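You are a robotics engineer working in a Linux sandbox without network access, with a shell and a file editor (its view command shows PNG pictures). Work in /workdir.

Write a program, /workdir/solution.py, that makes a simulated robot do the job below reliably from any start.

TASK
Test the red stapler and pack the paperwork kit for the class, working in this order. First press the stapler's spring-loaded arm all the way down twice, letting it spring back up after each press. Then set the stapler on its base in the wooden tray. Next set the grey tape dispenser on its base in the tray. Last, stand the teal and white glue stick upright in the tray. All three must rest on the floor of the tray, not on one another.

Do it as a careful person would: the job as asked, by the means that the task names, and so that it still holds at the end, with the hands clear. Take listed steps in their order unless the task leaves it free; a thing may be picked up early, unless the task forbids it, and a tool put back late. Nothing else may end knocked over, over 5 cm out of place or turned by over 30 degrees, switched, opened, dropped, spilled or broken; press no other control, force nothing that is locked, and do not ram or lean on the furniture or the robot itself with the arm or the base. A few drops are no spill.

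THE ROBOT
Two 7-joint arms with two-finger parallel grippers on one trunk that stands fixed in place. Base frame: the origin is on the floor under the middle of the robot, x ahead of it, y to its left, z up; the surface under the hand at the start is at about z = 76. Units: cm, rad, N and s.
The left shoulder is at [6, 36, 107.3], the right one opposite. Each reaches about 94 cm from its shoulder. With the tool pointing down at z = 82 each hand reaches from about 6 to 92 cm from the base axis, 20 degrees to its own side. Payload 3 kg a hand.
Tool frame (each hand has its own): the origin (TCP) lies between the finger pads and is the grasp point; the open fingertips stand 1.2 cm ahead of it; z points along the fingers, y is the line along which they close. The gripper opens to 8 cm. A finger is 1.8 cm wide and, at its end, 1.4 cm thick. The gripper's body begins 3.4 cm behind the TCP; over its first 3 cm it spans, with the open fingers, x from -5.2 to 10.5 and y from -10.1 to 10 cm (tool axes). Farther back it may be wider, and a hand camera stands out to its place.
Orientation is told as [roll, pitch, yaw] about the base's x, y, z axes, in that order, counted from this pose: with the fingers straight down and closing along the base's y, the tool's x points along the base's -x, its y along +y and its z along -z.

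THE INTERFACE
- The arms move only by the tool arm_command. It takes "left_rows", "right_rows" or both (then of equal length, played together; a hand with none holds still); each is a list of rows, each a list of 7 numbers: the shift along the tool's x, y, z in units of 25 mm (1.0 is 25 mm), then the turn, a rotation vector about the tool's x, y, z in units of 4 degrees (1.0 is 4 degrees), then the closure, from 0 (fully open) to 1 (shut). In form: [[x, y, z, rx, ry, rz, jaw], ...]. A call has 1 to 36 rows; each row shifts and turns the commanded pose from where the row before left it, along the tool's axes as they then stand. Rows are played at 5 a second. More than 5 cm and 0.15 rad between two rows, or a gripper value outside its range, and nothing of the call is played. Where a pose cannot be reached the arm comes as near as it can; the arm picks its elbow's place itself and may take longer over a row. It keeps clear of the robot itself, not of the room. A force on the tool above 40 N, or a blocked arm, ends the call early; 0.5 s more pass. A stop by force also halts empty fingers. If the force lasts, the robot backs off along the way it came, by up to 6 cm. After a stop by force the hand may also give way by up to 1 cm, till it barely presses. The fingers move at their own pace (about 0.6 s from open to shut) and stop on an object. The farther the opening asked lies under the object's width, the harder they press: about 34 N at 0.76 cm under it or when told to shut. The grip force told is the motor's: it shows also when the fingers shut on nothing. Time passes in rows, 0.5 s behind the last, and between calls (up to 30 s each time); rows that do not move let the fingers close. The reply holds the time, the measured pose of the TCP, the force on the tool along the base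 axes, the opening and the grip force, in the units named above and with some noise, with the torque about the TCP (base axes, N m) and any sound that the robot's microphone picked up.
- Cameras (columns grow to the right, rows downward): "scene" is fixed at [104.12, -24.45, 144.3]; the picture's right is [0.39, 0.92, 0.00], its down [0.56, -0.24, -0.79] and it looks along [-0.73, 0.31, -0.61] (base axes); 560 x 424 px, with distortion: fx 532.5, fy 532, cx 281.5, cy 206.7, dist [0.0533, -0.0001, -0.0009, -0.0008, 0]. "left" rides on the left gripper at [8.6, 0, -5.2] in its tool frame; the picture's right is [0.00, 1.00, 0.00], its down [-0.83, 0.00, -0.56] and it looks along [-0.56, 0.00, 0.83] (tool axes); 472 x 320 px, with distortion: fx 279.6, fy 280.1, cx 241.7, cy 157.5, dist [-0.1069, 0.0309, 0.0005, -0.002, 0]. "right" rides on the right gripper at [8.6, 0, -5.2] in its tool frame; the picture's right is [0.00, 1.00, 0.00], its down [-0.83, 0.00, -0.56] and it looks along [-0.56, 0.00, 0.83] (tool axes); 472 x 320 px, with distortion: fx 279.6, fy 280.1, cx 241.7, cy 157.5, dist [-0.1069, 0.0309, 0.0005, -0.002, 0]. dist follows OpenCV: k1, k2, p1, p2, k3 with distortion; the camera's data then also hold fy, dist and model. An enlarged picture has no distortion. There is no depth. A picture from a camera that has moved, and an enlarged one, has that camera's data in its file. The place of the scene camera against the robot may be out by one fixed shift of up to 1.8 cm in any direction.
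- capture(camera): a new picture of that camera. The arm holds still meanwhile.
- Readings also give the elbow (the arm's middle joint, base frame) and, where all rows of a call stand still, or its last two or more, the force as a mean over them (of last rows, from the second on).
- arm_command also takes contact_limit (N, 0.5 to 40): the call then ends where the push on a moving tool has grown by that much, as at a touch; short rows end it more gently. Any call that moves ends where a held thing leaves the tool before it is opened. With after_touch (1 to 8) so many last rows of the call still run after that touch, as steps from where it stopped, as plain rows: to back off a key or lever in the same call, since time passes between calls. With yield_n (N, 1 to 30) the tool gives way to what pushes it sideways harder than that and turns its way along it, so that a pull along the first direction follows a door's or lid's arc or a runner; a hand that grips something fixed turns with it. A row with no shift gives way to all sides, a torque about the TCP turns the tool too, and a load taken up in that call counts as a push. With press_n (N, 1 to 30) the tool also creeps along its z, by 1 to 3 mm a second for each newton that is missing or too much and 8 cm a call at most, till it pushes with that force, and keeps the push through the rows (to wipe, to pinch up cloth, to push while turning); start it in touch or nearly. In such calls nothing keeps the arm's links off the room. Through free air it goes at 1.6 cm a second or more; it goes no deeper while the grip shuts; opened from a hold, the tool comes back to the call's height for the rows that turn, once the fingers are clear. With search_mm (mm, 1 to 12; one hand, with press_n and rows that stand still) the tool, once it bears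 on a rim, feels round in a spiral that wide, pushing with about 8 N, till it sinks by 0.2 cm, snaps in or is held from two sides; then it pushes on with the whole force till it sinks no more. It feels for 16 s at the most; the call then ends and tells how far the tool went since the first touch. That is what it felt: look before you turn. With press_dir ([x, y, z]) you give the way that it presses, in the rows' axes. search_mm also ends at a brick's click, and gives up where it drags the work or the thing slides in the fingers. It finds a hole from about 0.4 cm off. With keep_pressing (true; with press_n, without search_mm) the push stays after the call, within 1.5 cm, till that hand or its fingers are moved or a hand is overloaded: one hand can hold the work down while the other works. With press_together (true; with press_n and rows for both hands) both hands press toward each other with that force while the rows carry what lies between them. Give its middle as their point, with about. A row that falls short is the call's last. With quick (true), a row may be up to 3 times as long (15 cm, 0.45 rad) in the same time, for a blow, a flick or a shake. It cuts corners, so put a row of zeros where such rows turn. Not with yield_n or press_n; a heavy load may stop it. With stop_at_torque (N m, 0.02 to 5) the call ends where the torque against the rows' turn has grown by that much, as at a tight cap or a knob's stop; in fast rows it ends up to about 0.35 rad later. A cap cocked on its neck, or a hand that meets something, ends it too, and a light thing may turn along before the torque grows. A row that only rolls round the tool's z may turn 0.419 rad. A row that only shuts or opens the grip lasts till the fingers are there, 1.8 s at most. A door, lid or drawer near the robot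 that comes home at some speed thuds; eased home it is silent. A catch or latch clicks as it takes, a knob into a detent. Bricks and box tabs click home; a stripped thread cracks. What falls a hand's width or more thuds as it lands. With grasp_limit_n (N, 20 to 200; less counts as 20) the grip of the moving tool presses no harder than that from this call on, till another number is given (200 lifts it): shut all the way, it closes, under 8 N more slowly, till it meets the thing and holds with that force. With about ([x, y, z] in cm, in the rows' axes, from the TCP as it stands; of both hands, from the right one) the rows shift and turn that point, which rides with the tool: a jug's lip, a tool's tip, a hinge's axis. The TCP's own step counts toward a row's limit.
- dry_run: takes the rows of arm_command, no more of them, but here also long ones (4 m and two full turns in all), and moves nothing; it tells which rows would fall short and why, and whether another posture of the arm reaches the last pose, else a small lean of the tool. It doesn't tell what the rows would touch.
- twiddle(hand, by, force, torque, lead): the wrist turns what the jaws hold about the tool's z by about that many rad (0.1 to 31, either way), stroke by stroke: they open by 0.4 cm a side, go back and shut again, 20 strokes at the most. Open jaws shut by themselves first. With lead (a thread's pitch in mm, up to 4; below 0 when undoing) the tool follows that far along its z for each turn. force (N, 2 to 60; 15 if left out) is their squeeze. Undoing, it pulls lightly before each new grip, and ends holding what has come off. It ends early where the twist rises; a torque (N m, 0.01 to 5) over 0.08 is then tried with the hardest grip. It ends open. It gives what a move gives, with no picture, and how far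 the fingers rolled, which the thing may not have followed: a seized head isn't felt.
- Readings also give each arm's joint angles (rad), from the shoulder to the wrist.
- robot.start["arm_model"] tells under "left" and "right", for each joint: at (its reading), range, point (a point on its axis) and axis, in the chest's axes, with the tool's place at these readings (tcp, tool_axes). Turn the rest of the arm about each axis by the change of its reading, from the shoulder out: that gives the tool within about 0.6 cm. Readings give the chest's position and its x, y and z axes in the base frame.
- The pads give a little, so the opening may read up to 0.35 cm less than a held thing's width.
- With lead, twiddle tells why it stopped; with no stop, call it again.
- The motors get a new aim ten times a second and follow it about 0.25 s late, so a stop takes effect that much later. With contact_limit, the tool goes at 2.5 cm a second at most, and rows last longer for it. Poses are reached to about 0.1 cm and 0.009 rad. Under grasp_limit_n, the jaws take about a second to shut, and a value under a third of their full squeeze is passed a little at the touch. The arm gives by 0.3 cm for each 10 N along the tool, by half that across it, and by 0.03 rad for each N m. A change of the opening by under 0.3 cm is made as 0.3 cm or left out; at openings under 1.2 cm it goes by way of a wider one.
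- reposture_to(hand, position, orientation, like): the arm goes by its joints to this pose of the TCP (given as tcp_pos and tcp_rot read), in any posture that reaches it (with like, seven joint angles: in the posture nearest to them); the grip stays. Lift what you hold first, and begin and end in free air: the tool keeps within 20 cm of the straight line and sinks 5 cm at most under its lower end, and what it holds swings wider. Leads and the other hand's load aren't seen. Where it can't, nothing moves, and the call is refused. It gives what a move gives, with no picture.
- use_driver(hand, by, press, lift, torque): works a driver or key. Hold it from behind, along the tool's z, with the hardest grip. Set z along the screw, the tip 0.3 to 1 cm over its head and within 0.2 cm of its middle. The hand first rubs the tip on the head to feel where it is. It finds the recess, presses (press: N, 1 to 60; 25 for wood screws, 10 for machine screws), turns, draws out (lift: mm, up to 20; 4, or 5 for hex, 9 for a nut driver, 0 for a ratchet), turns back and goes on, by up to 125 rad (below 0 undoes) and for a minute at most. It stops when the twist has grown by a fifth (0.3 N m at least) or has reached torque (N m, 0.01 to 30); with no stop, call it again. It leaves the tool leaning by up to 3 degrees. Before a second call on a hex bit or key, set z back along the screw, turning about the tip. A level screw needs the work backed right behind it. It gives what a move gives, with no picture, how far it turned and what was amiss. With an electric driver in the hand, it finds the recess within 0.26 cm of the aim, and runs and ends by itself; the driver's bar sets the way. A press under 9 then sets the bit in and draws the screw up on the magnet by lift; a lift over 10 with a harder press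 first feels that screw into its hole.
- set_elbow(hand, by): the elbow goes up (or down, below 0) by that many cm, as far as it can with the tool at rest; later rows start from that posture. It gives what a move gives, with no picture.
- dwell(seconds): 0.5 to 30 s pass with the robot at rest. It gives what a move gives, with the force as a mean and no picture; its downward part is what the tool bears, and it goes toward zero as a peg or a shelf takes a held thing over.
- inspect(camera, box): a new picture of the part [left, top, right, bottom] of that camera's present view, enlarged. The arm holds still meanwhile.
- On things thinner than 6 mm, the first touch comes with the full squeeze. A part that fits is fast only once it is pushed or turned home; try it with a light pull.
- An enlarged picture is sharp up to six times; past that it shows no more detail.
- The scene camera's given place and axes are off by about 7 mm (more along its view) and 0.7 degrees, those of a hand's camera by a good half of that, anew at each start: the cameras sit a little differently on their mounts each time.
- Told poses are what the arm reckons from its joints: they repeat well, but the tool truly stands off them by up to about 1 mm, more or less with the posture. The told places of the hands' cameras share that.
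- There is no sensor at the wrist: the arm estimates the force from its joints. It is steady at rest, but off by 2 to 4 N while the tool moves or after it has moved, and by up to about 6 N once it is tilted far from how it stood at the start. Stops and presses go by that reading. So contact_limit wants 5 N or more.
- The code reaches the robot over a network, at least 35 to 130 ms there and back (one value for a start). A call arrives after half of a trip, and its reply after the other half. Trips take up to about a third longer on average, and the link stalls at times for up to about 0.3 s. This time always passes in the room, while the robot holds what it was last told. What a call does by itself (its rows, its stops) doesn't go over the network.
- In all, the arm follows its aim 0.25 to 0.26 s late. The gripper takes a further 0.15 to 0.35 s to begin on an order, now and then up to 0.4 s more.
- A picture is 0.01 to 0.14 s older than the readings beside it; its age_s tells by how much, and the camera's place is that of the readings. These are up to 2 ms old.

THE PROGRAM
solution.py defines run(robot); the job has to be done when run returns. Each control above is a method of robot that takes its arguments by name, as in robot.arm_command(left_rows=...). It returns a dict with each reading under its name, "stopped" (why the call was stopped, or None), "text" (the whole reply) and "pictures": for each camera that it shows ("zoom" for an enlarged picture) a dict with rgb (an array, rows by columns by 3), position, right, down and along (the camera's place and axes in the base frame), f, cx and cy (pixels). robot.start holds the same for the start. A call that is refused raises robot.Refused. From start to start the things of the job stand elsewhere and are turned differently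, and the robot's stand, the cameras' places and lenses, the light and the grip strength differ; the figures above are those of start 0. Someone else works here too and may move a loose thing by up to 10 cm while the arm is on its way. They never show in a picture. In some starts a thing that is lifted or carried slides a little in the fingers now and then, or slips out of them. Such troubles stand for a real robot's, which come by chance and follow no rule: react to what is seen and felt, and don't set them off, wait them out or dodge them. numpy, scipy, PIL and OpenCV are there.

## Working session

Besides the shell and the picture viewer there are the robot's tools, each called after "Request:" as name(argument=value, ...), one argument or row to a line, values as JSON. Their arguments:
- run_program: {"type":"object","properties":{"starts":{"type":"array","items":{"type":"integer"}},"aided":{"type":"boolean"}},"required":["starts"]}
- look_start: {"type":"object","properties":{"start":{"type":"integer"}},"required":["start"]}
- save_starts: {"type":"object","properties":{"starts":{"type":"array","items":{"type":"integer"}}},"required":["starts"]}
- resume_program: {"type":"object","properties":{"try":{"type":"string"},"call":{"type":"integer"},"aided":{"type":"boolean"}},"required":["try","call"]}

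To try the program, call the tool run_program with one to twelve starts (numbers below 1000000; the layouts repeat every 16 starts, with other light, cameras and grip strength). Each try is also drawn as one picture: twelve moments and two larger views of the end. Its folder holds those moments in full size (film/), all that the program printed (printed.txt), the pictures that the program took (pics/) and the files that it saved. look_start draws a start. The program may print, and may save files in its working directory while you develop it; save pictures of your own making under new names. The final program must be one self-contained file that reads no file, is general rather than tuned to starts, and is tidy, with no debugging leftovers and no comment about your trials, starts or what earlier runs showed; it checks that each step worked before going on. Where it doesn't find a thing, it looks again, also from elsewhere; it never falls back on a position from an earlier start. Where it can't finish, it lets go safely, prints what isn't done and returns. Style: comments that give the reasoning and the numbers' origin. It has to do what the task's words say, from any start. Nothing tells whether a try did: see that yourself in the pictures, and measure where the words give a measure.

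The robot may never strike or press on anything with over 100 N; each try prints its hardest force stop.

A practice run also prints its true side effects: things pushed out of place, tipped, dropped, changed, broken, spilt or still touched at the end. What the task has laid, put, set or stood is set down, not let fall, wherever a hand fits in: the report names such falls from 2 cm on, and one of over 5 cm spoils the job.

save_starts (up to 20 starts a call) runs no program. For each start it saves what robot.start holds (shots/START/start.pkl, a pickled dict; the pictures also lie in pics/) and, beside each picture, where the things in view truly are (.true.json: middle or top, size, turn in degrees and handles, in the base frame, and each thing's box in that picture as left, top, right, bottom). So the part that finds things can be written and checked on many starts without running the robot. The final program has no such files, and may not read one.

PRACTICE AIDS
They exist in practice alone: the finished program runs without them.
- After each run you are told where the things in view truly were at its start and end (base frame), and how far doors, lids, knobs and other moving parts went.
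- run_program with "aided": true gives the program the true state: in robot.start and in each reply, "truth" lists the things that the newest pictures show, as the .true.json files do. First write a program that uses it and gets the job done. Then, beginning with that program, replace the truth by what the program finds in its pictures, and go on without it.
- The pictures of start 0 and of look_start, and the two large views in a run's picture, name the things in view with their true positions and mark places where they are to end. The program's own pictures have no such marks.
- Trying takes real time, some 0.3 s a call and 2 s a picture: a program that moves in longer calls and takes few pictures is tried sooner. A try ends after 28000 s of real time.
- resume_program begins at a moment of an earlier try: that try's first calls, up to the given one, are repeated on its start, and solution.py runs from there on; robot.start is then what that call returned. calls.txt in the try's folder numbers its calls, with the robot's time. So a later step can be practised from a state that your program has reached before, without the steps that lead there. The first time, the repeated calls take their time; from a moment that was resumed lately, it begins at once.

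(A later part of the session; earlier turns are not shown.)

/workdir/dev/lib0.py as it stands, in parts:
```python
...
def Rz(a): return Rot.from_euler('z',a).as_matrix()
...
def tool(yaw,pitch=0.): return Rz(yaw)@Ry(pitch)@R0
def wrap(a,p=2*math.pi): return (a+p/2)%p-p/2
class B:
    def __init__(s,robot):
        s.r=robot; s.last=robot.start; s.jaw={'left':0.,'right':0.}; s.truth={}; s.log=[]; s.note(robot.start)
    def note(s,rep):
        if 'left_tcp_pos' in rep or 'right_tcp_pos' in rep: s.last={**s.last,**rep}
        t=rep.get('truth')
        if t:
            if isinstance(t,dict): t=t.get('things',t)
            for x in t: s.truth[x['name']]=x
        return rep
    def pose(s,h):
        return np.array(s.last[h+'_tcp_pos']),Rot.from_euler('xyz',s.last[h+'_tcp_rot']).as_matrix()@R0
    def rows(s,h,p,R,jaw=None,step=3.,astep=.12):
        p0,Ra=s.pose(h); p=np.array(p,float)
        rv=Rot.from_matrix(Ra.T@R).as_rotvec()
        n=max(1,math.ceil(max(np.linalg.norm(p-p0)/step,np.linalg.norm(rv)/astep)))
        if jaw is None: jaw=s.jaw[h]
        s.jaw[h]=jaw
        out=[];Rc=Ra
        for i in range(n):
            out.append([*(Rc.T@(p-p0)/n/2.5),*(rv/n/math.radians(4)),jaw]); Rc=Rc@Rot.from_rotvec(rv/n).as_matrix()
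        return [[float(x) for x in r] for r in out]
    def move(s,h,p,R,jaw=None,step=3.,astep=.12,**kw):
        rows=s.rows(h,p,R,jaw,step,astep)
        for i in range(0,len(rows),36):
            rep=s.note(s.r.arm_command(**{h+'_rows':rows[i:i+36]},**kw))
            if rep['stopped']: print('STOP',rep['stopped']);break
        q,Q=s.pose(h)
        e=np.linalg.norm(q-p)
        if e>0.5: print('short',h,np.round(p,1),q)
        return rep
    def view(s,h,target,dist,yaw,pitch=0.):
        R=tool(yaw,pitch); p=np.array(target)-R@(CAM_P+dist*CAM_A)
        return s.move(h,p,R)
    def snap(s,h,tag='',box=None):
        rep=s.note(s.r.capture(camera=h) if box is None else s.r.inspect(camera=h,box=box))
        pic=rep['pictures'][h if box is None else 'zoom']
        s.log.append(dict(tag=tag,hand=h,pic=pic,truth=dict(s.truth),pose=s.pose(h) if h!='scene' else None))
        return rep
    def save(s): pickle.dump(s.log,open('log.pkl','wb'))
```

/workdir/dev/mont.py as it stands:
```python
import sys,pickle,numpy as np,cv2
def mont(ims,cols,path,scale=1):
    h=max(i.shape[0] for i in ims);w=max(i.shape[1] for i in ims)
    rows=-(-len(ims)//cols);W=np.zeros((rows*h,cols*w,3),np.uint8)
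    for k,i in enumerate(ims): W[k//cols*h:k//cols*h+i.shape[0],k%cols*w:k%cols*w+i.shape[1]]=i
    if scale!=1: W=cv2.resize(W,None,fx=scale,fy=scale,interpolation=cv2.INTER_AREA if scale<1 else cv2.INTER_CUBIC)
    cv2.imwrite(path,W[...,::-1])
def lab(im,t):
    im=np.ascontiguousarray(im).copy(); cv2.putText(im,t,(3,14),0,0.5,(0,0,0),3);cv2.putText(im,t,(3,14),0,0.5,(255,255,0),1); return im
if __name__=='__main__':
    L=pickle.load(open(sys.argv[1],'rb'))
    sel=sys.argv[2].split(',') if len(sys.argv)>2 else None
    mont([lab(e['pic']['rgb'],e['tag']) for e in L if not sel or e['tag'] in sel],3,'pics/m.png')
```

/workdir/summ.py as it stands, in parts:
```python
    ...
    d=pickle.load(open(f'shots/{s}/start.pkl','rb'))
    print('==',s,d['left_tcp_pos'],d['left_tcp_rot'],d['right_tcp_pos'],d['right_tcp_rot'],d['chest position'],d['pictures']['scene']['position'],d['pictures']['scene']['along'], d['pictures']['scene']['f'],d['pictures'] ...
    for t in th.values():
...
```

```bash
cd /workdir; cat > dev/geo.py <<'E'
import numpy as np, cv2, math
def proj(pic,P):
    P=np.asarray(P,float)-pic['position']
    z=P@pic['along']; x=P@pic['right']/z; y=P@pic['down']/z
    d=pic.get('dist')
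    if d is not None:
        k1,k2,p1,p2,k3=d; r2=x*x+y*y; g=1+k1*r2+k2*r2*r2+k3*r2**3
        x,y=x*g+2*p1*x*y+p2*(r2+2*x*x), y*g+p1*(r2+2*y*y)+2*p2*x*y
    return np.stack([pic['f']*x+pic['cx'],pic.get('fy',pic['f'])*y+pic['cy']],-1)
def ray(pic,uv):
    uv=np.asarray(uv,float).reshape(-1,1,2)
    K=np.array([[pic['f'],0,pic['cx']],[0,pic.get('fy',pic['f']),pic['cy']],[0,0,1]])
    d=pic.get('dist'); n=cv2.undistortPoints(uv,K,None if d is None else np.array(d,float)).reshape(-1,2)
    return n[:,:1]*pic['right']+n[:,1:]*pic['down']+pic['along']
def frame(t):
    a=math.radians(t['yaw']); c=np.array(t['centre'],float); c[2]=t['foot_top_z'][0]
    return c,np.array([[math.cos(a),-math.sin(a),0],[math.sin(a),math.cos(a),0],[0,0,1]])
def drawbox(im,pic,t,col=(0,255,0),s=1):
    c,R=frame(t); L,W,H=t['size']
    P=np.array([[x*L/2,y*W/2,z*H] for x in(-1,1) for y in(-1,1) for z in(0,1)])@R.T+c
    for i in range(8):
        for j in range(i):
            if bin(i^j).count('1')==1:
                u=proj(pic,np.linspace(P[i],P[j],10))
                cv2.polylines(im,[np.round(((u+.5)*s-.5)*16).astype(np.int32)],False,col,1,cv2.LINE_AA,4)
def ortho(pic,t,plane,val,ur,vr,res=30):
    # rectified view on a plane of the object's frame with a cm grid
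    c,R=frame(t); u=np.arange(ur[0],ur[1],1/res); v=np.arange(vr[1],vr[0],-1/res); U,V=np.meshgrid(u,v); K=np.full_like(U,val)
    P=np.stack({'z':(U,V,K),'y':(U,K,V),'x':(K,U,V)}[plane],-1)@R.T+c
    uv=proj(pic,P).astype(np.float32); im=cv2.remap(pic['rgb'],uv[...,0],uv[...,1],cv2.INTER_CUBIC)
    o=im.copy()
    for a in range(math.ceil(ur[0]),math.ceil(ur[1])):
        x=round((a-ur[0])*res); cv2.line(o,(x,0),(x,o.shape[0]),(0,255,255) if a else (255,0,255),1); cv2.putText(im,str(a),(x+2,10),0,.35,(0,0,255),1); cv2.putText(o,str(a),(x+2,10),0,.35,(0,0,255),1)
    for a in range(math.ceil(vr[0]),math.ceil(vr[1])):
        y=round((vr[1]-a)*res); cv2.line(o,(0,y),(o.shape[1],y),(0,255,255) if a else (255,0,255),1); cv2.putText(im,str(a),(2,y-2),0,.35,(0,0,255),1); cv2.putText(o,str(a),(2,y-2),0,.35,(0,0,255),1)
    return cv2.addWeighted(im,.75,o,.25,0)
E
cat > dev/t1.py <<'E'
import sys; sys.path.insert(0,'dev')
from geo import *; from mont import *
L={e['tag']:e for e in pickle.load(open('runs/002_start1/log.pkl','rb'))}
ims=[]
for k,n in [('tr_top','wooden project tray'),('tr_side','wooden project tray'),('tr_sidez','wooden project tray'),('di_sidez','tape dispenser'),('di_topz','tape dispenser'),('st_sidez','stapler')]:
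    e=L[k]; im=e['pic']['rgb'].copy(); drawbox(im,e['pic'],e['truth'][n]); ims.append(lab(im,k))
mont(ims,3,'pics/m.png')
T=L['tr_top']['truth']
ims=[ortho(L['st_sidez']['pic'],T['stapler'],'y',-1.9,(-9,9),(-1,9),36),ortho(L['st_topz']['pic'],T['stapler'],'z',4.5,(-9,9),(-5,5),36),
ortho(L['di_sidez']['pic'],T['tape dispenser'],'y',-2.9,(-9,9),(-1,9),36),ortho(L['di_topz']['pic'],T['tape dispenser'],'z',5,(-9,9),(-5,5),36)]
mont(ims,2,'pics/m2.png')
E
python3 dev/t1.py
```

```text
(no output)
```

View /workdir/pics/m.png

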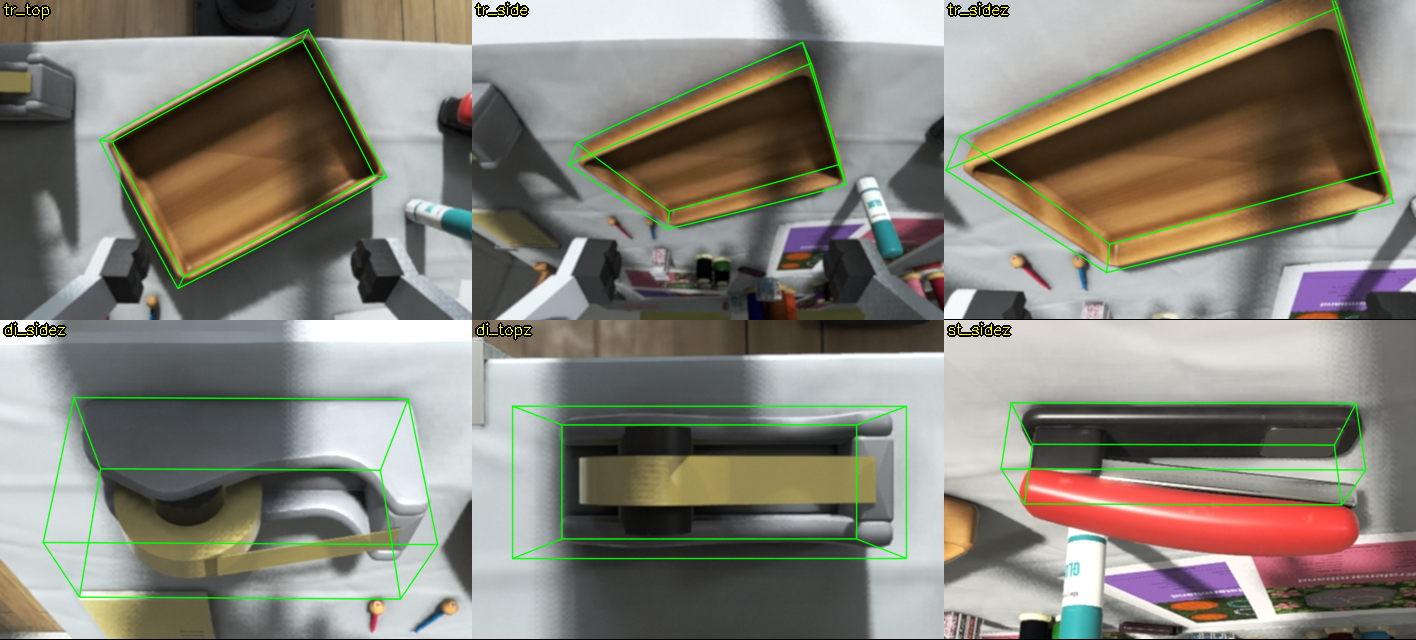

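View /workdir/pics/m2.png

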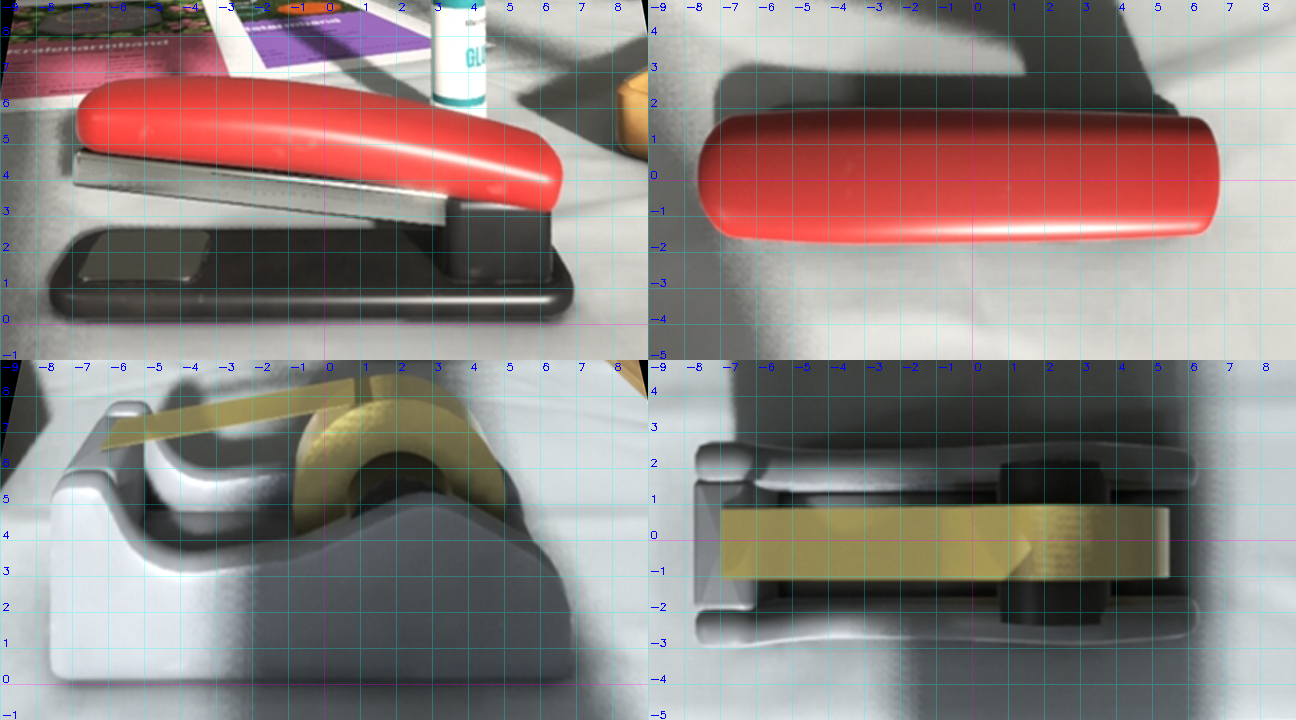

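```bash
cd /workdir; cat dev/lib0.py > solution.py; cat >> solution.py <<'E'
def fr(t):
    a=math.radians(t['yaw']); return np.array(t['centre'][:2]),a,np.array([math.cos(a),math.sin(a)])
def short(rep,h): return f"t={rep['time']} p={rep[h+'_tcp_pos']} F={rep[h+'_wrist_force']} T={rep[h+'_torque']} w={rep[h+'_width']} g={rep[h+'_finger_force']} stop={rep['stopped']} "+' | '.join(l for l in rep['text'].split('\n') if not l.startswith(('left_','right_','time','chest','left joints','right joints')))
def run(robot):
    b=B(robot); T=b.truth; h='left'
    c,a,d=fr(T['stapler']); yaw=wrap(a,math.pi); R=tool(yaw)
    p=c-4.5*d
    b.move(h,[*p,95],R,jaw=1); b.snap(h,'x')
    b.move(h,[*p,84],R)
    for z in np.arange(83.4,79.6,-0.2):
        rep=b.move(h,[*p,z],R); rep=b.note(robot.dwell(seconds=0.5))
        print(round(z,2),short(rep,h),T['stapler arm']['now'],T['stapler']['centre'])
        if rep['left_wrist_force'][2]>30: break
    rep=b.move(h,[*p,85],R); print(short(rep,h),T['stapler arm']['now'])
    rep=b.move(h,[*p,79],R,contact_limit=25,step=0.4); print(short(rep,h),T['stapler arm']['now'])
    rep=b.move(h,[*p,90],R,jaw=0); print(short(rep,h),T['stapler arm']['now'])
    c,a,d=fr(T['stapler'])
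    rep=b.move(h,[*c,90],R);b.snap(h,'hover')
    rep=b.move(h,[*c,80],R,contact_limit=10); print(short(rep,h)); b.snap(h,'at')
    rep=b.move(h,[*c,80],R,jaw=1); print(short(rep,h))
    rep=b.move(h,[*c,84],R,step=1); print(short(rep,h),T['stapler'],T['stapler arm']); b.snap(h,'held')
    rep=b.note(robot.dwell(seconds=1)); print(short(rep,h))
    rep=b.move(h,[*c,79],R,contact_limit=6,step=.3); print(short(rep,h),T['stapler'],T['stapler arm']['now'])
    rep=b.move(h,b.pose(h)[0],R,jaw=0); print(short(rep,h),T['stapler'],T['stapler arm']['now'])
    b.move(h,[*c,100],R)
    h='right'
    c,a,d=fr(T['tape dispenser']); yaw=wrap(a,math.pi); R=tool(yaw); p=c+1.2*d
    b.move(h,[*p,92],R); b.snap(h,'hover')
    rep=b.move(h,[*p,78],R,contact_limit=8,step=.4); print(short(rep,h)); 
    rep=b.move(h,[*p,80.1],R); print(short(rep,h));b.snap(h,'at')
    rep=b.note(robot.dwell(seconds=1)); print(short(rep,h))
    rep=b.move(h,[*p,80.1],R,jaw=1); print(short(rep,h))
    rep=b.move(h,[*p,84],R,step=1); print(short(rep,h),T['tape dispenser']); b.snap(h,'held')
    rep=b.note(robot.dwell(seconds=1)); print(short(rep,h))
    rep=b.move(h,[*p,79],R,contact_limit=8,step=.3); print(short(rep,h),T['tape dispenser'])
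    rep=b.move(h,b.pose(h)[0],R,jaw=0); print(short(rep,h),T['tape dispenser'])
    b.move(h,[*p,100],R)
    h='left'
    c,a,d=fr(T['glue stick']); R=tool(0)
    b.view(h,[*c,81],22,0,0);b.snap(h,'gl',[166,100,316,220])
    b.move(h,[*c,95],R); b.snap(h,'hover')
    rep=b.move(h,[*c,83.3],R,contact_limit=8); print(short(rep,h));b.snap(h,'at')
    rep=b.move(h,[*c,83.3],R,jaw=1); print(short(rep,h))
    rep=b.move(h,[*c,87],R,step=1); print(short(rep,h),T['glue stick']); b.snap(h,'held')
    rep=b.move(h,[*c,82],R,contact_limit=6,step=.3); print(short(rep,h),T['glue stick'])
    rep=b.move(h,b.pose(h)[0],R,jaw=0); print(short(rep,h),T['glue stick'])
    b.move(h,[*c,100],R)
    b.save()
E
```

```text
(no output)
```

Request:
run_program(
  starts=[4],
  aided=true,
)

```text
start 4: the program ran to its end; ended at 94 s after 68 calls; force stops 0; side effects: none; picture: runs/004_start4/film.png
truly, at the start (base frame, cm): stapler arm middle [59.4, 35.9, 80.1], turned to -0.0 degrees (shut 0.0, open 9.0); stapler middle [59.3, 35.8, 77.6], turned 23.0 degrees; tray top [51.3, 0.4, 76.6], turned -94.0 degrees; tape dispenser middle [51.9, -29.9, 79.6], turned 89.0 degrees; glue stick middle [66.4, 20.0, 80.8], turned -2.0 degrees; braided zip pull middle [77.4, -15.1, 76.4], turned 8.0 degrees; braided zip pull middle [77.4, -9.9, 76.4], turned -6.0 degrees; flip lid middle [86.8, -9.9, 80.9], turned to -0.0 degrees (shut 0.0, open 140.0); bead jar middle [74.0, 55.0, 80.4], turned -90.0 degrees; flip lid middle [88.2, -9.8, 80.9], turned to -0.0 degrees (shut 0.0, open 140.0); flip lid middle [89.5, -9.6, 80.9], turned to -0.0 degrees (shut 0.0, open 140.0); pale pink bead box middle [86.8, -10.0, 78.4], turned -85.0 degrees; receipt pad middle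 [79.0, -35.0, 76.4], turned -90.0 degrees; flip lid middle [90.8, -9.7, 80.9], turned to -0.0 degrees (shut 0.0, open 140.0); silver bead box middle [88.2, -10.0, 78.4], turned -87.0 degrees; bead jar lid middle [74.0, 64.0, 84.4], turned -90.0 degrees
truly, at the end (base frame, cm): stapler middle [59.6, 35.9, 77.6], turned 23.0 degrees; tray top [51.3, 0.4, 76.6], turned -94.0 degrees; tape dispenser middle [51.9, -29.9, 79.6], turned 89.0 degrees; glue stick middle [66.4, 20.0, 80.8], turned -2.0 degrees; pattern handout middle [89.5, 22.7, 76.0], its own corners [[73.8, 31.9, 76.0], [75.6, 11.0, 76.3], [105.2, 13.4, 76.0], [103.4, 34.3, 76.0]], 100% lying open; wooden project tray middle [51.3, 0.4, 77.4], turned -94.0 degrees; pattern handout middle [87.8, 35.4, 76.0], its own corners [[74.1, 47.3, 76.0], [72.0, 26.4, 76.0], [101.6, 23.6, 76.5], [103.6, 44.5, 76.0]], 100% lying open; braided zip pull middle [77.4, -15.1, 76.4], turned 8.0 degrees; receipt pad middle [79.0, -35.0, 76.4], turned -90.0 degrees; braided zip pull middle [77.4, -9.9, 76.4], turned -6.0 degrees; navy thread spool middle [93.8, 2.2, 78.6], turned -90.0 degrees; navy thread spool middle [91.8, -1.5, 78.6], turned 38.0 degrees; flip lid middle [86.8, -9.9, 80.9], turned to -0.0 degrees (shut 0.0, open 140.0); flip lid middle [88.2, -9.8, 80.9], turned to -0.0 degrees (shut 0.0, open 140.0); turquoise thread spool middle [97.7, 2.3, 78.6], turned -49.0 degrees; flip lid middle [89.5, -9.6, 80.9], turned to -0.0 degrees (shut 0.0, open 140.0)
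truly, parts that move: stapler arm turns from 0 (shut) to 9 (open) degrees: -0 at the start, -0 to 9 on the way, -0 at the end; flip lid turns from 0 (shut) to 140 (open) degrees: -0 at the start, -0 to -0 on the way, -0 at the end; flip lid turns from 0 (shut) to 140 (open) degrees: -0 at the start, -0 to -0 on the way, -0 at the end; flip lid turns from 0 (shut) to 140 (open) degrees: -0 at the start, -0 to -0 on the way, -0 at the end; flip lid turns from 0 (shut) to 140 (open) degrees: -0 at the start, -0 to -0 on the way, -0 at the end; flip lid turns from 0 (shut) to 140 (open) degrees: -0 at the start, -0 to -0 on the way, -0 at the end
28.75, 83.97] F=[-0.2, -1.3, -5.7] T=[-0.02, 0.08, -0.02] w=5.81 g=38.8 stop=None 
STOP stopped in row 16 (right hand): the force on the tool changed by as much as was asked; the commanded pose now lies on the row's line, as far along as the tool got
short right [ 51.9 -28.7  79. ] [ 51.9  -28.7   80.12]
t=70.2 p=[51.9, -28.7, 80.12] F=[0.7, 0.4, -2.4] T=[-0.2, 0.26, 0.0] w=5.81 g=38.7 stop=stopped in row 16 (right hand): the force on the tool changed by as much as was asked; the commanded pose now lies on the row's line, as far along as the tool got stopped in row 16 (right hand): the force on the tool changed by as much as was asked; the commanded pose now lies on the row's line, as far along as the tool got {'name': 'tape dispenser', 'centre': [51.9, -29.9, 79.6], 'size': [15.0, 5.8, 7.2], 'yaw': 89.0, 'tilt': 0, 'foot_top_z': [76.0, 83.2]}
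t=71.5 p=[51.91, -28.71, 80.12] F=[1.0, -0.8, 1.6] T=[-0.16, 0.18, 0.07] w=7.99 g=0.0 stop=None  {'name': 'tape dispenser', 'centre': [51.9, -29.9, 79.6], 'size': [15.0, 5.8, 7.2], 'yaw': 89.0, 'tilt': 0, 'foot_top_z': [76.0, 83.2]}
t=83.1 p=[66.39, 20.0, 83.26] F=[-0.7, 0.8, 0.4] T=[-0.13, -0.15, 0.06] w=7.99 g=0.0 stop=None 
t=84.8 p=[66.39, 20.0, 83.27] F=[-0.6, 0.8, 0.4] T=[-0.13, -0.16, 0.06] w=2.37 g=39.0 stop=None 
t=86.1 p=[66.34, 19.97, 87.01] F=[0.5, 0.9, 0.2] T=[-0.16, -0.11, -0.13] w=2.37 g=38.6 stop=None  {'name': 'glue stick', 'centre': [66.4, 19.9, 84.6], 'size': [2.5, 2.4, 9.7], 'yaw': -2.0, 'tilt': 0, 'foot_top_z': [79.7, 89.4]}
STOP stopped in row 15 (left hand): the force on the tool changed by as much as was asked; the commanded pose now lies on the row's line, as far along as the tool got
short left [66.4 20.  82. ] [66.38 20.05 83.27]
t=89.7 p=[66.38, 20.05, 83.27] F=[-0.6, 1.6, 0.3] T=[-0.12, -0.25, -0.07] w=2.37 g=38.7 stop=stopped in row 15 (left hand): the force on the tool changed by as much as was asked; the commanded pose now lies on the row's line, as far along as the tool got stopped in row 15 (left hand): the force on the tool changed by as much as was asked; the commanded pose now lies on the row's line, as far along as the tool got {'name': 'glue stick', 'centre': [66.4, 20.0, 80.9], 'size': [2.5, 2.4, 9.7], 'yaw': -2.0, 'tilt': 0, 'foot_top_z': [76.0, 85.7]}
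t=91.1 p=[66.38, 20.05, 83.27] F=[-0.7, 1.5, 0.4] T=[-0.11, -0.26, -0.08] w=7.96 g=0.0 stop=None  {'name': 'glue stick', 'centre': [66.4, 20.0, 80.8], 'size': [2.5, 2.4, 9.7], 'yaw': -2.0, 'tilt': 0, 'foot_top_z': [76.0, 85.7]}
```

```bash
cd /workdir; head -48 runs/004_start4/printed.txt | sed -e "s/the commanded pose now lies on the row's line, as far along as the tool got//g; s/the force on the tool changed by as much as was asked/LIMIT/g; s/'size': [^]]*]//" | cut -c1-290; python3 dev/mont.py runs/004_start4/log.pkl
```

```text
83.4 t=4.8 p=[55.17, 34.0, 83.41] F=[0.1, 0.9, 0.5] T=[-0.15, -0.06, -0.1] w=0.0 g=30.1 stop=None  -0.0 [59.3, 35.8, 77.6]
83.2 t=6.6 p=[55.18, 34.01, 83.21] F=[0.1, 0.6, 0.3] T=[-0.08, -0.12, -0.07] w=0.0 g=30.4 stop=None  -0.0 [59.3, 35.8, 77.6]
83.0 t=8.6 p=[55.06, 34.07, 83.0] F=[-1.5, 1.1, 1.5] T=[-0.05, -0.2, -0.07] w=0.0 g=30.5 stop=None  0.7 [59.3, 35.8, 77.6]
82.8 t=10.4 p=[55.18, 34.08, 82.85] F=[-0.1, 1.1, 2.5] T=[-0.22, -0.01, -0.16] w=0.0 g=30.9 stop=None  1.6 [59.3, 35.8, 77.6]
82.6 t=12.3 p=[55.15, 34.06, 82.64] F=[-2.2, 0.3, 4.2] T=[-0.17, -0.09, -0.01] w=0.0 g=30.3 stop=None  2.8 [59.3, 35.8, 77.6]
82.4 t=14.1 p=[55.15, 34.02, 82.39] F=[-2.1, 0.9, 4.3] T=[-0.19, -0.1, 0.04] w=0.0 g=30.2 stop=None  4.5 [59.3, 35.8, 77.6]
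82.2 t=16.0 p=[55.2, 34.01, 82.24] F=[-1.1, 0.9, 4.9] T=[-0.19, -0.13, 0.02] w=0.0 g=30.0 stop=None  5.5 [59.4, 35.8, 77.6]
82.0 t=17.8 p=[55.15, 33.97, 81.96] F=[-1.1, -1.4, 4.3] T=[-0.1, -0.07, 0.01] w=0.0 g=30.6 stop=None  6.9 [59.4, 35.8, 77.6]
81.8 t=19.6 p=[55.11, 34.01, 81.87] F=[-1.1, -2.1, 4.9] T=[-0.14, 0.04, 0.03] w=0.0 g=30.4 stop=None  7.6 [59.4, 35.8, 77.6]
81.6 t=21.5 p=[55.19, 34.04, 81.67] F=[-2.7, -2.6, 6.3] T=[-0.16, 0.01, -0.03] w=0.0 g=30.3 stop=None  9.0 [59.4, 35.9, 77.6]
81.4 t=23.3 p=[55.2, 34.04, 81.65] F=[-4.2, -1.8, 13.0] T=[-0.11, -0.13, 0.0] w=0.0 g=30.0 stop=None  9.0 [59.4, 35.9, 77.6]
81.2 t=25.1 p=[55.21, 34.05, 81.63] F=[-5.7, -1.4, 21.1] T=[-0.08, -0.22, -0.02] w=0.0 g=29.9 stop=None  9.0 [59.4, 35.9, 77.6]
short left [55.2 34.  81. ] [55.22 34.08 81.6 ]
81.0 t=27.0 p=[55.24, 34.08, 81.6] F=[-9.4, 0.8, 34.8] T=[0.03, -0.32, 0.02] w=0.0 g=30.3 stop=None  9.0 [59.5, 35.9, 77.6]
short left [55.2 34.  85. ] [55.03 34.11 83.44]
t=28.0 p=[55.03, 34.11, 83.44] F=[0.5, -0.2, -0.4] T=[0.05, 0.04, -0.01] w=0.0 g=30.6 stop=None  -0.0
STOP stopped in row 9 (left hand): LIMIT; 
short left [55.2 34.  79. ] [55.07 34.06 81.75]
t=30.3 p=[55.07, 34.06, 81.75] F=[-1.8, 0.0, 4.7] T=[-0.04, -0.05, -0.08] w=0.0 g=30.6 stop=stopped in row 9 (left hand): LIMIT;  heard: thud | stopped in row 9 (left hand): LIMIT;  8.2
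t=31.4 p=[55.18, 34.13, 89.82] F=[-0.5, 0.2, -0.7] T=[-0.1, -0.14, -0.11] w=7.96 g=0.0 stop=None  -0.0
t=37.1 p=[59.6, 35.86, 80.0] F=[-0.1, 1.0, 1.1] T=[-0.07, -0.17, -0.01] w=7.96 g=0.0 stop=None 
t=38.6 p=[59.6, 35.91, 80.0] F=[-0.9, 0.5, 2.0] T=[0.01, -0.22, 0.01] w=3.51 g=39.4 stop=None 
t=40.1 p=[59.54, 35.88, 83.92] F=[0.1, 0.9, -2.9] T=[-0.07, -0.09, -0.15] w=3.51 g=39.3 stop=None  {'name': 'stapler', 'centre': [59.6, 35.9, 81.5], , 'yaw': 22.0, 'tilt': 1, 'foot_top_z': [79.9, 83.2]} {'name': 'stapler arm', 'centre': [59.7, 35.9, 84.0], 'handles': [[55.8, 34.3, 85.5]], 
t=41.8 p=[59.55, 35.88, 83.96] F=[0.2, 0.9, -2.8] T=[-0.05, -0.08, -0.14] w=3.51 g=39.0 stop=None 
STOP stopped in row 16 (left hand): LIMIT; 
short left [59.6 35.9 79. ] [59.58 35.93 80.03]
t=45.6 p=[59.58, 35.93, 80.03] F=[-0.9, 0.8, 1.3] T=[-0.06, -0.06, -0.11] w=3.51 g=39.0 stop=stopped in row 16 (left hand): LIMIT;  stopped in row 16 (left hand): LIMIT;  {'name': 'stapler', 'centre': [59.6, 35.9, 77.6], , 'yaw': 23.0, 'tilt': 0, 'foot_top_z': [76.0, 79.3]} 0.1
t=46.9 p=[59.61, 35.89, 79.95] F=[-0.9, 0.1, 0.3] T=[-0.03, -0.18, -0.06] w=7.99 g=0.0 stop=None  {'name': 'stapler', 'centre': [59.6, 35.9, 77.6], , 'yaw': 23.0, 'tilt': 0, 'foot_top_z': [76.0, 79.2]} -0.0
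STOP stopped in row 34 (right hand): LIMIT; 
short right [ 51.9 -28.7  78. ] [ 51.91 -28.66  79.81]
t=59.5 p=[51.91, -28.66, 79.81] F=[-0.5, -1.7, 2.4] T=[-0.28, 0.04, -0.07] w=7.99 g=0.2 stop=stopped in row 34 (right hand): LIMIT;  stopped in row 34 (right hand): LIMIT; 
t=60.2 p=[51.92, -28.75, 80.1] F=[0.0, -0.4, 0.4] T=[0.03, 0.08, 0.05] w=7.99 g=0.1 stop=None 
t=61.9 p=[51.93, -28.74, 80.1] F=[-0.1, -0.3, 0.5] T=[-0.01, 0.03, 0.06] w=7.99 g=0.0 stop=None 
t=63.4 p=[51.91, -28.7, 80.1] F=[1.3, -0.7, -0.1] T=[-0.09, -0.01, -0.15] w=5.81 g=38.8 stop=None 
t=64.8 p=[51.9, -28.76, 83.99] F=[0.0, -1.3, -5.8] T=[-0.01, 0.1, -0.05] w=5.81 g=39.2 stop=None  {'name': 'tape dispenser', 'centre': [51.9, -29.9, 83.5], , 'yaw': 89.0, 'tilt': 0, 'foot_top_z': [79.8, 87.1]}
t=66.4 p=[51.91, -28.75, 83.97] F=[-0.2, -1.3, -5.7] T=[-0.02, 0.08, -0.02] w=5.81 g=38.8 stop=None 
STOP stopped in row 16 (right hand): LIMIT; 
short right [ 51.9 -28.7  79. ] [ 51.9  -28.7   80.12]
t=70.2 p=[51.9, -28.7, 80.12] F=[0.7, 0.4, -2.4] T=[-0.2, 0.26, 0.0] w=5.81 g=38.7 stop=stopped in row 16 (right hand): LIMIT;  stopped in row 16 (right hand): LIMIT;  {'name': 'tape dispenser', 'centre': [51.9, -29.9, 79.6], , 'yaw': 89.0, 'tilt': 0, 'foot_top_z': [76.0, 83.2]}
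t=71.5 p=[51.91, -28.71, 80.12] F=[1.0, -0.8, 1.6] T=[-0.16, 0.18, 0.07] w=7.99 g=0.0 stop=None  {'name': 'tape dispenser', 'centre': [51.9, -29.9, 79.6], , 'yaw': 89.0, 'tilt': 0, 'foot_top_z': [76.0, 83.2]}
t=83.1 p=[66.39, 20.0, 83.26] F=[-0.7, 0.8, 0.4] T=[-0.13, -0.15, 0.06] w=7.99 g=0.0 stop=None 
t=84.8 p=[66.39, 20.0, 83.27] F=[-0.6, 0.8, 0.4] T=[-0.13, -0.16, 0.06] w=2.37 g=39.0 stop=None 
t=86.1 p=[66.34, 19.97, 87.01] F=[0.5, 0.9, 0.2] T=[-0.16, -0.11, -0.13] w=2.37 g=38.6 stop=None  {'name': 'glue stick', 'centre': [66.4, 19.9, 84.6], , 'yaw': -2.0, 'tilt': 0, 'foot_top_z': [79.7, 89.4]}
STOP stopped in row 15 (left hand): LIMIT; 
short left [66.4 20.  82. ] [66.38 20.05 83.27]
t=89.7 p=[66.38, 20.05, 83.27] F=[-0.6, 1.6, 0.3] T=[-0.12, -0.25, -0.07] w=2.37 g=38.7 stop=stopped in row 15 (left hand): LIMIT;  stopped in row 15 (left hand): LIMIT;  {'name': 'glue stick', 'centre': [66.4, 20.0, 80.9], , 'yaw': -2.0, 'tilt': 0, 'foot_top_z': [76.0, 85.7]}
t=91.1 p=[66.38, 20.05, 83.27] F=[-0.7, 1.5, 0.4] T=[-0.11, -0.26, -0.08] w=7.96 g=0.0 stop=None  {'name': 'glue stick', 'centre': [66.4, 20.0, 80.8], , 'yaw': -2.0, 'tilt': 0, 'foot_top_z': [76.0, 85.7]}
```

View /workdir/pics/m.png

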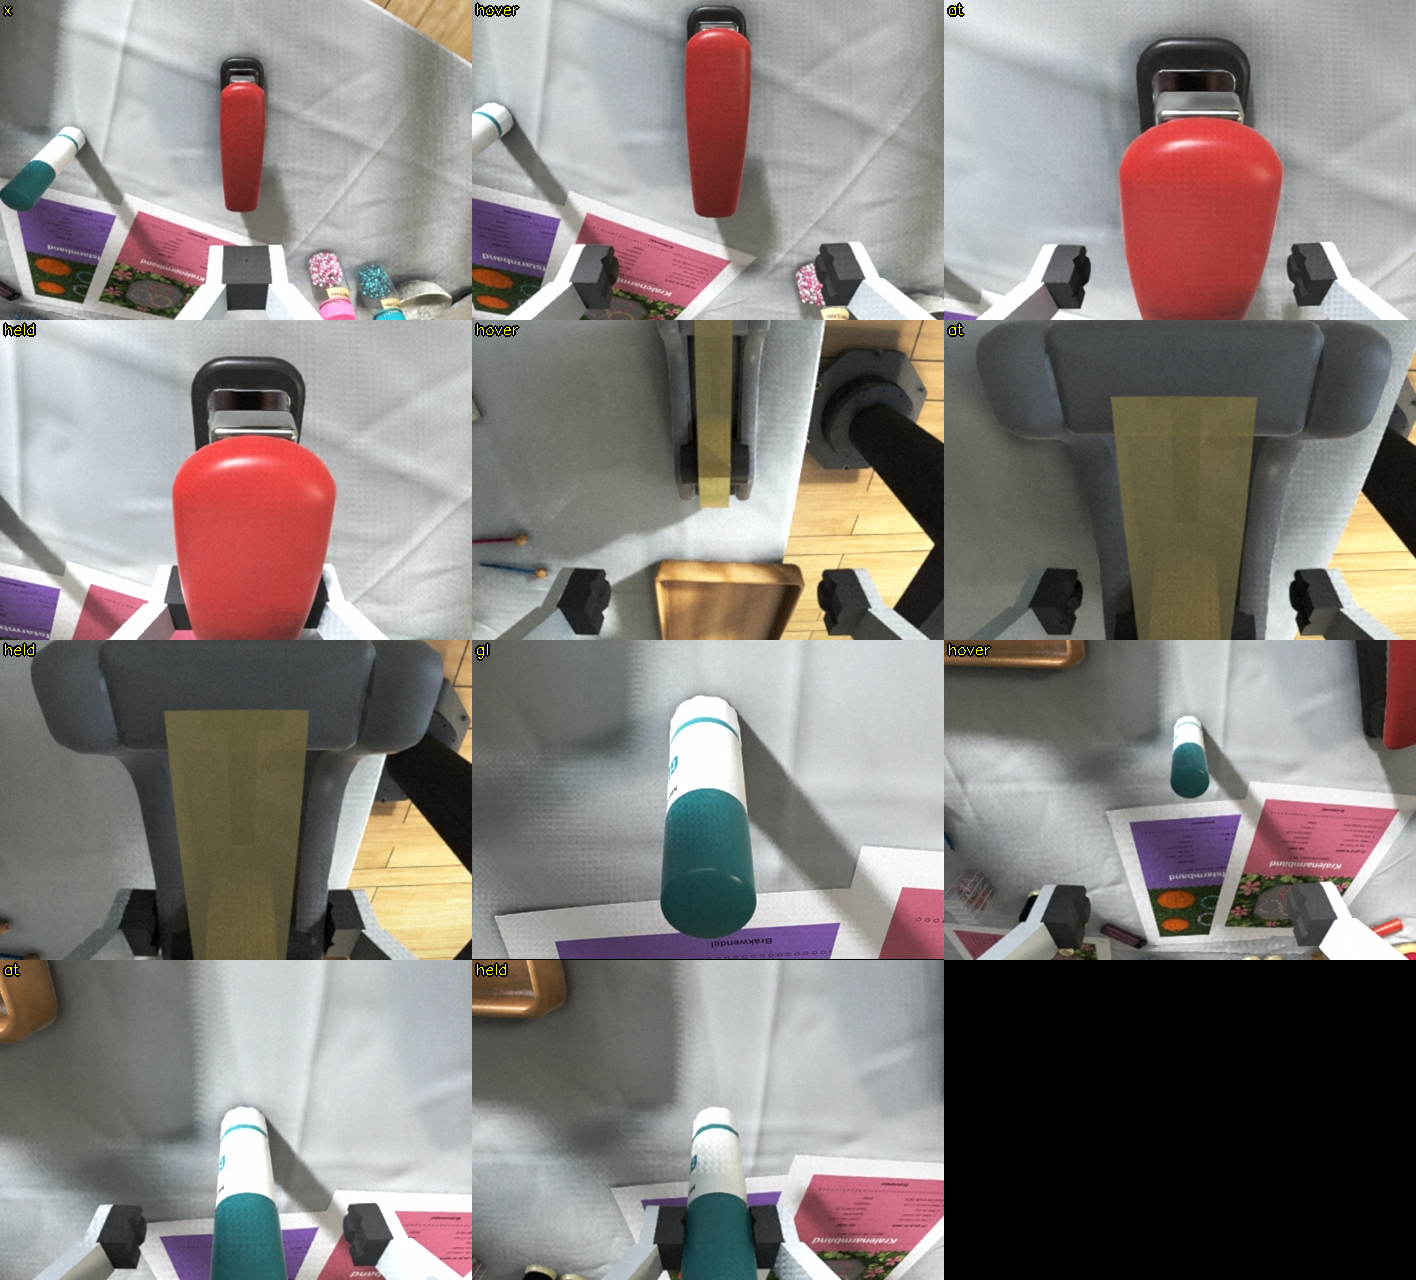

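```bash
cd /workdir; python3 - <<'E'
s=open('dev/lib0.py').read()
s=s.replace("s.log=[]; s.note(robot.start)","s.log=[]; s.held=None; s.rel=None; s.n=0; s.note(robot.start); s.cmd={h:s.pose(h) for h in s.jaw}")
s=s.replace("""            for x in t: s.truth[x['name']]=x
""","""            for x in t:
                o=s.truth.get(x['name']); s.truth[x['name']]=x
                if x['name'] in('stapler','tape dispenser','glue stick','wooden project tray') and o:
                    if s.held and s.held[1]==x['name']:
                        p,R=s.pose(s.held[0]); rel=R.T@(np.array(x['centre'])-p)
                        if s.rel is None or np.abs(rel-s.rel[0]).max()>.22 or abs(x['tilt']-s.rel[1])>1:
                            print(' held',s.n,s.last['time'],x['name'],np.round(rel,2),'tilt',x['tilt'],'z',x['foot_top_z'],'w',s.last[s.held[0]+'_width'],s.last[s.held[0]+'_finger_force']); s.rel=(rel,x['tilt'])
                    elif np.abs(np.array(x['centre'])-o['centre']).max()>.35: print(' MOVED',s.n,s.last['time'],x['name'],o['centre'],o['yaw'],'->',x['centre'],x['yaw'],x['tilt'],'hands',s.last['left_tcp_pos'],s.last['right_tcp_pos'])
        s.n+=1
        for l in rep['text'].split('\\n'):
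            if l.startswith(('heard','left hand','right hand')) or (l.startswith('stopped') and 'as was asked' not in l): print('  TEXT',s.n-1,l[:200])
""")
s=s.replace("p0,Ra=s.pose(h); p=np.array(p,float)","p0,Ra=s.cmd[h]; p=np.array(p,float)")
s=s.replace("if rep['stopped']: print('STOP',rep['stopped']);break","if rep['stopped']: break")
s=s.replace("if e>0.5: print('short',h,np.round(p,1),q)","s.cmd[h]=(q,Q) if rep['stopped'] or e>1 else (np.array(p,float),R)\n        if e>0.5 and not rep['stopped']: print('short',h,np.round(p,1),q)")
s=s.replace("""        rv=Rot.from_matrix(Ra.T@R).as_rotvec()
""","""        rv=Rot.from_matrix(Ra.T@R).as_rotvec()
        if abs(rv[2])>2 and abs(Ra[2,2])>.99 and abs(R[2,2])>.99:
            az=math.atan2(p[1]-(36 if h=='left' else -36),p[0]-6)+(-.78 if h=='left' else .78)
            y0=math.atan2(-Ra[1,0],-Ra[0,0]); y1=math.atan2(-R[1,0],-R[0,0]); rv=np.array([0,0,-(wrap(y1-az)-wrap(y0-az))])
""")
open('dev/lib0.py','w').write(s)
E
cat dev/lib0.py > solution.py; cat >> solution.py <<'E'
def fr(t):
    a=math.radians(t['yaw']); return np.array(t['centre'][:2]),a,np.array([math.cos(a),math.sin(a)])
def best(h,p,a):
    az=math.atan2(p[1]-(36 if h=='left' else -36),p[0]-6)+(-.6 if h=='left' else .6)
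    return az+wrap(a-az,math.pi)
def aim(b,h,name,u,z):
    for _ in range(3):
        c,a,d=fr(b.truth[name]); yaw=best(h,c,a) if name!='glue stick' else best(h,c,0); R=tool(yaw)
        b.move(h,[*(c-4*np.array([math.cos(yaw),math.sin(yaw)])),z],R,jaw=0); b.snap(h,'hover_'+name)
        if np.linalg.norm(fr(b.truth[name])[0]-c)<.5: break
    return c+u*d,yaw,R
def run(robot):
    b=B(robot); T=b.truth; h='left'
    p,yaw,R=aim(b,h,'stapler',-4.5,92)
    b.move(h,[*p,85],R,jaw=1)
    for i in range(2):
        b.move(h,[*p,80.8],R,contact_limit=14,step=.3); print('press',b.pose(h)[0],T['stapler arm']['now'])
        b.move(h,[*p,85],R)
    b.move(h,[*p,92],R)
    for h,name,u,zg,slot in [('left','stapler',0,80,(-2.5,4.7)),('right','tape dispenser',1.2,80.1,(-2.5,-3.7)),(None,'glue stick',0,83.3,(8.3,1))]:
      for att in range(2):
        if h is None: h='left' if T[name]['centre'][1]>0 else 'right'
        if T[name]['tilt']>20: print('TIPPED',name); break
        b.move(h,[*b.pose(h)[0][:2],96],b.cmd[h][1])
        p,yaw,R=aim(b,h,name,u,92 if zg<82 else 96)
        b.move(h,[*p,zg+7],R);b.move(h,[*p,zg],R,contact_limit=10); b.snap(h,'at_'+name)
        b.move(h,[*p,zg],R,jaw=1); b.held=(h,name); b.rel=None
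        b.move(h,[*p,zg],R)
        rep=b.move(h,[*p,zg+2],R,step=1)
        if not rep['stopped']: rep=b.move(h,[*p,zg+4],R,step=1)
        b.snap(h,'held_'+name)
        c,a,d=fr(T['wooden project tray']); n=np.array([-d[1],d[0]])
        if n[1]<0: n=-n
        if d@(np.array(T['glue stick']['centre'][:2])-c)<0 and name=='stapler': b.sg=-1
        elif name=='stapler': b.sg=1
        q=c+b.sg*slot[0]*d+slot[1]*n
        y2=best(h,q,a) if name!='glue stick' else yaw
        if name!='glue stick': q=q+Rz(y2-yaw)[:2,:2]@(p-fr(T[name])[0])
        if name=='glue stick' and not rep['stopped']: rep=b.move(h,[*p,zg+8],R,step=1)
        z=b.cmd[h][0][2]
        for k in range(1,7):
            if rep['stopped']: break
            rep=b.move(h,[*(p+(q-p)*k/6),z],tool(yaw+(y2-yaw)*k/6),step=2,astep=.1)
        if rep['stopped']:
            b.note(robot.dwell(seconds=1)); b.held=None
            print('LOST',name,T[name]); b.move(h,b.cmd[h][0],b.cmd[h][1],jaw=0); b.snap(h,'lost_'+name); b.snap('scene','lost'); continue
        b.snap(h,'over_'+name)
        R=tool(y2)
        b.move(h,[*q,zg-.5],R,contact_limit=7,step=.3); print('set',name,round(b.pose(h)[0][2]-zg,2),T[name]['foot_top_z'],T[name]['tilt'])
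        b.held=None
        b.move(h,b.cmd[h][0],R,jaw=1-(b.last[h+'_width']+1.2)/8); b.move(h,[*q,94],R)
        b.move(h,[*(q-4*np.array([math.cos(y2),math.sin(y2)])),96],R,jaw=0); b.snap(h,'placed_'+name)
        break
      b.move(h,[50,30 if h=='left' else -30,102],tool(0))
    b.save()
E
```

```text
(no output)
```

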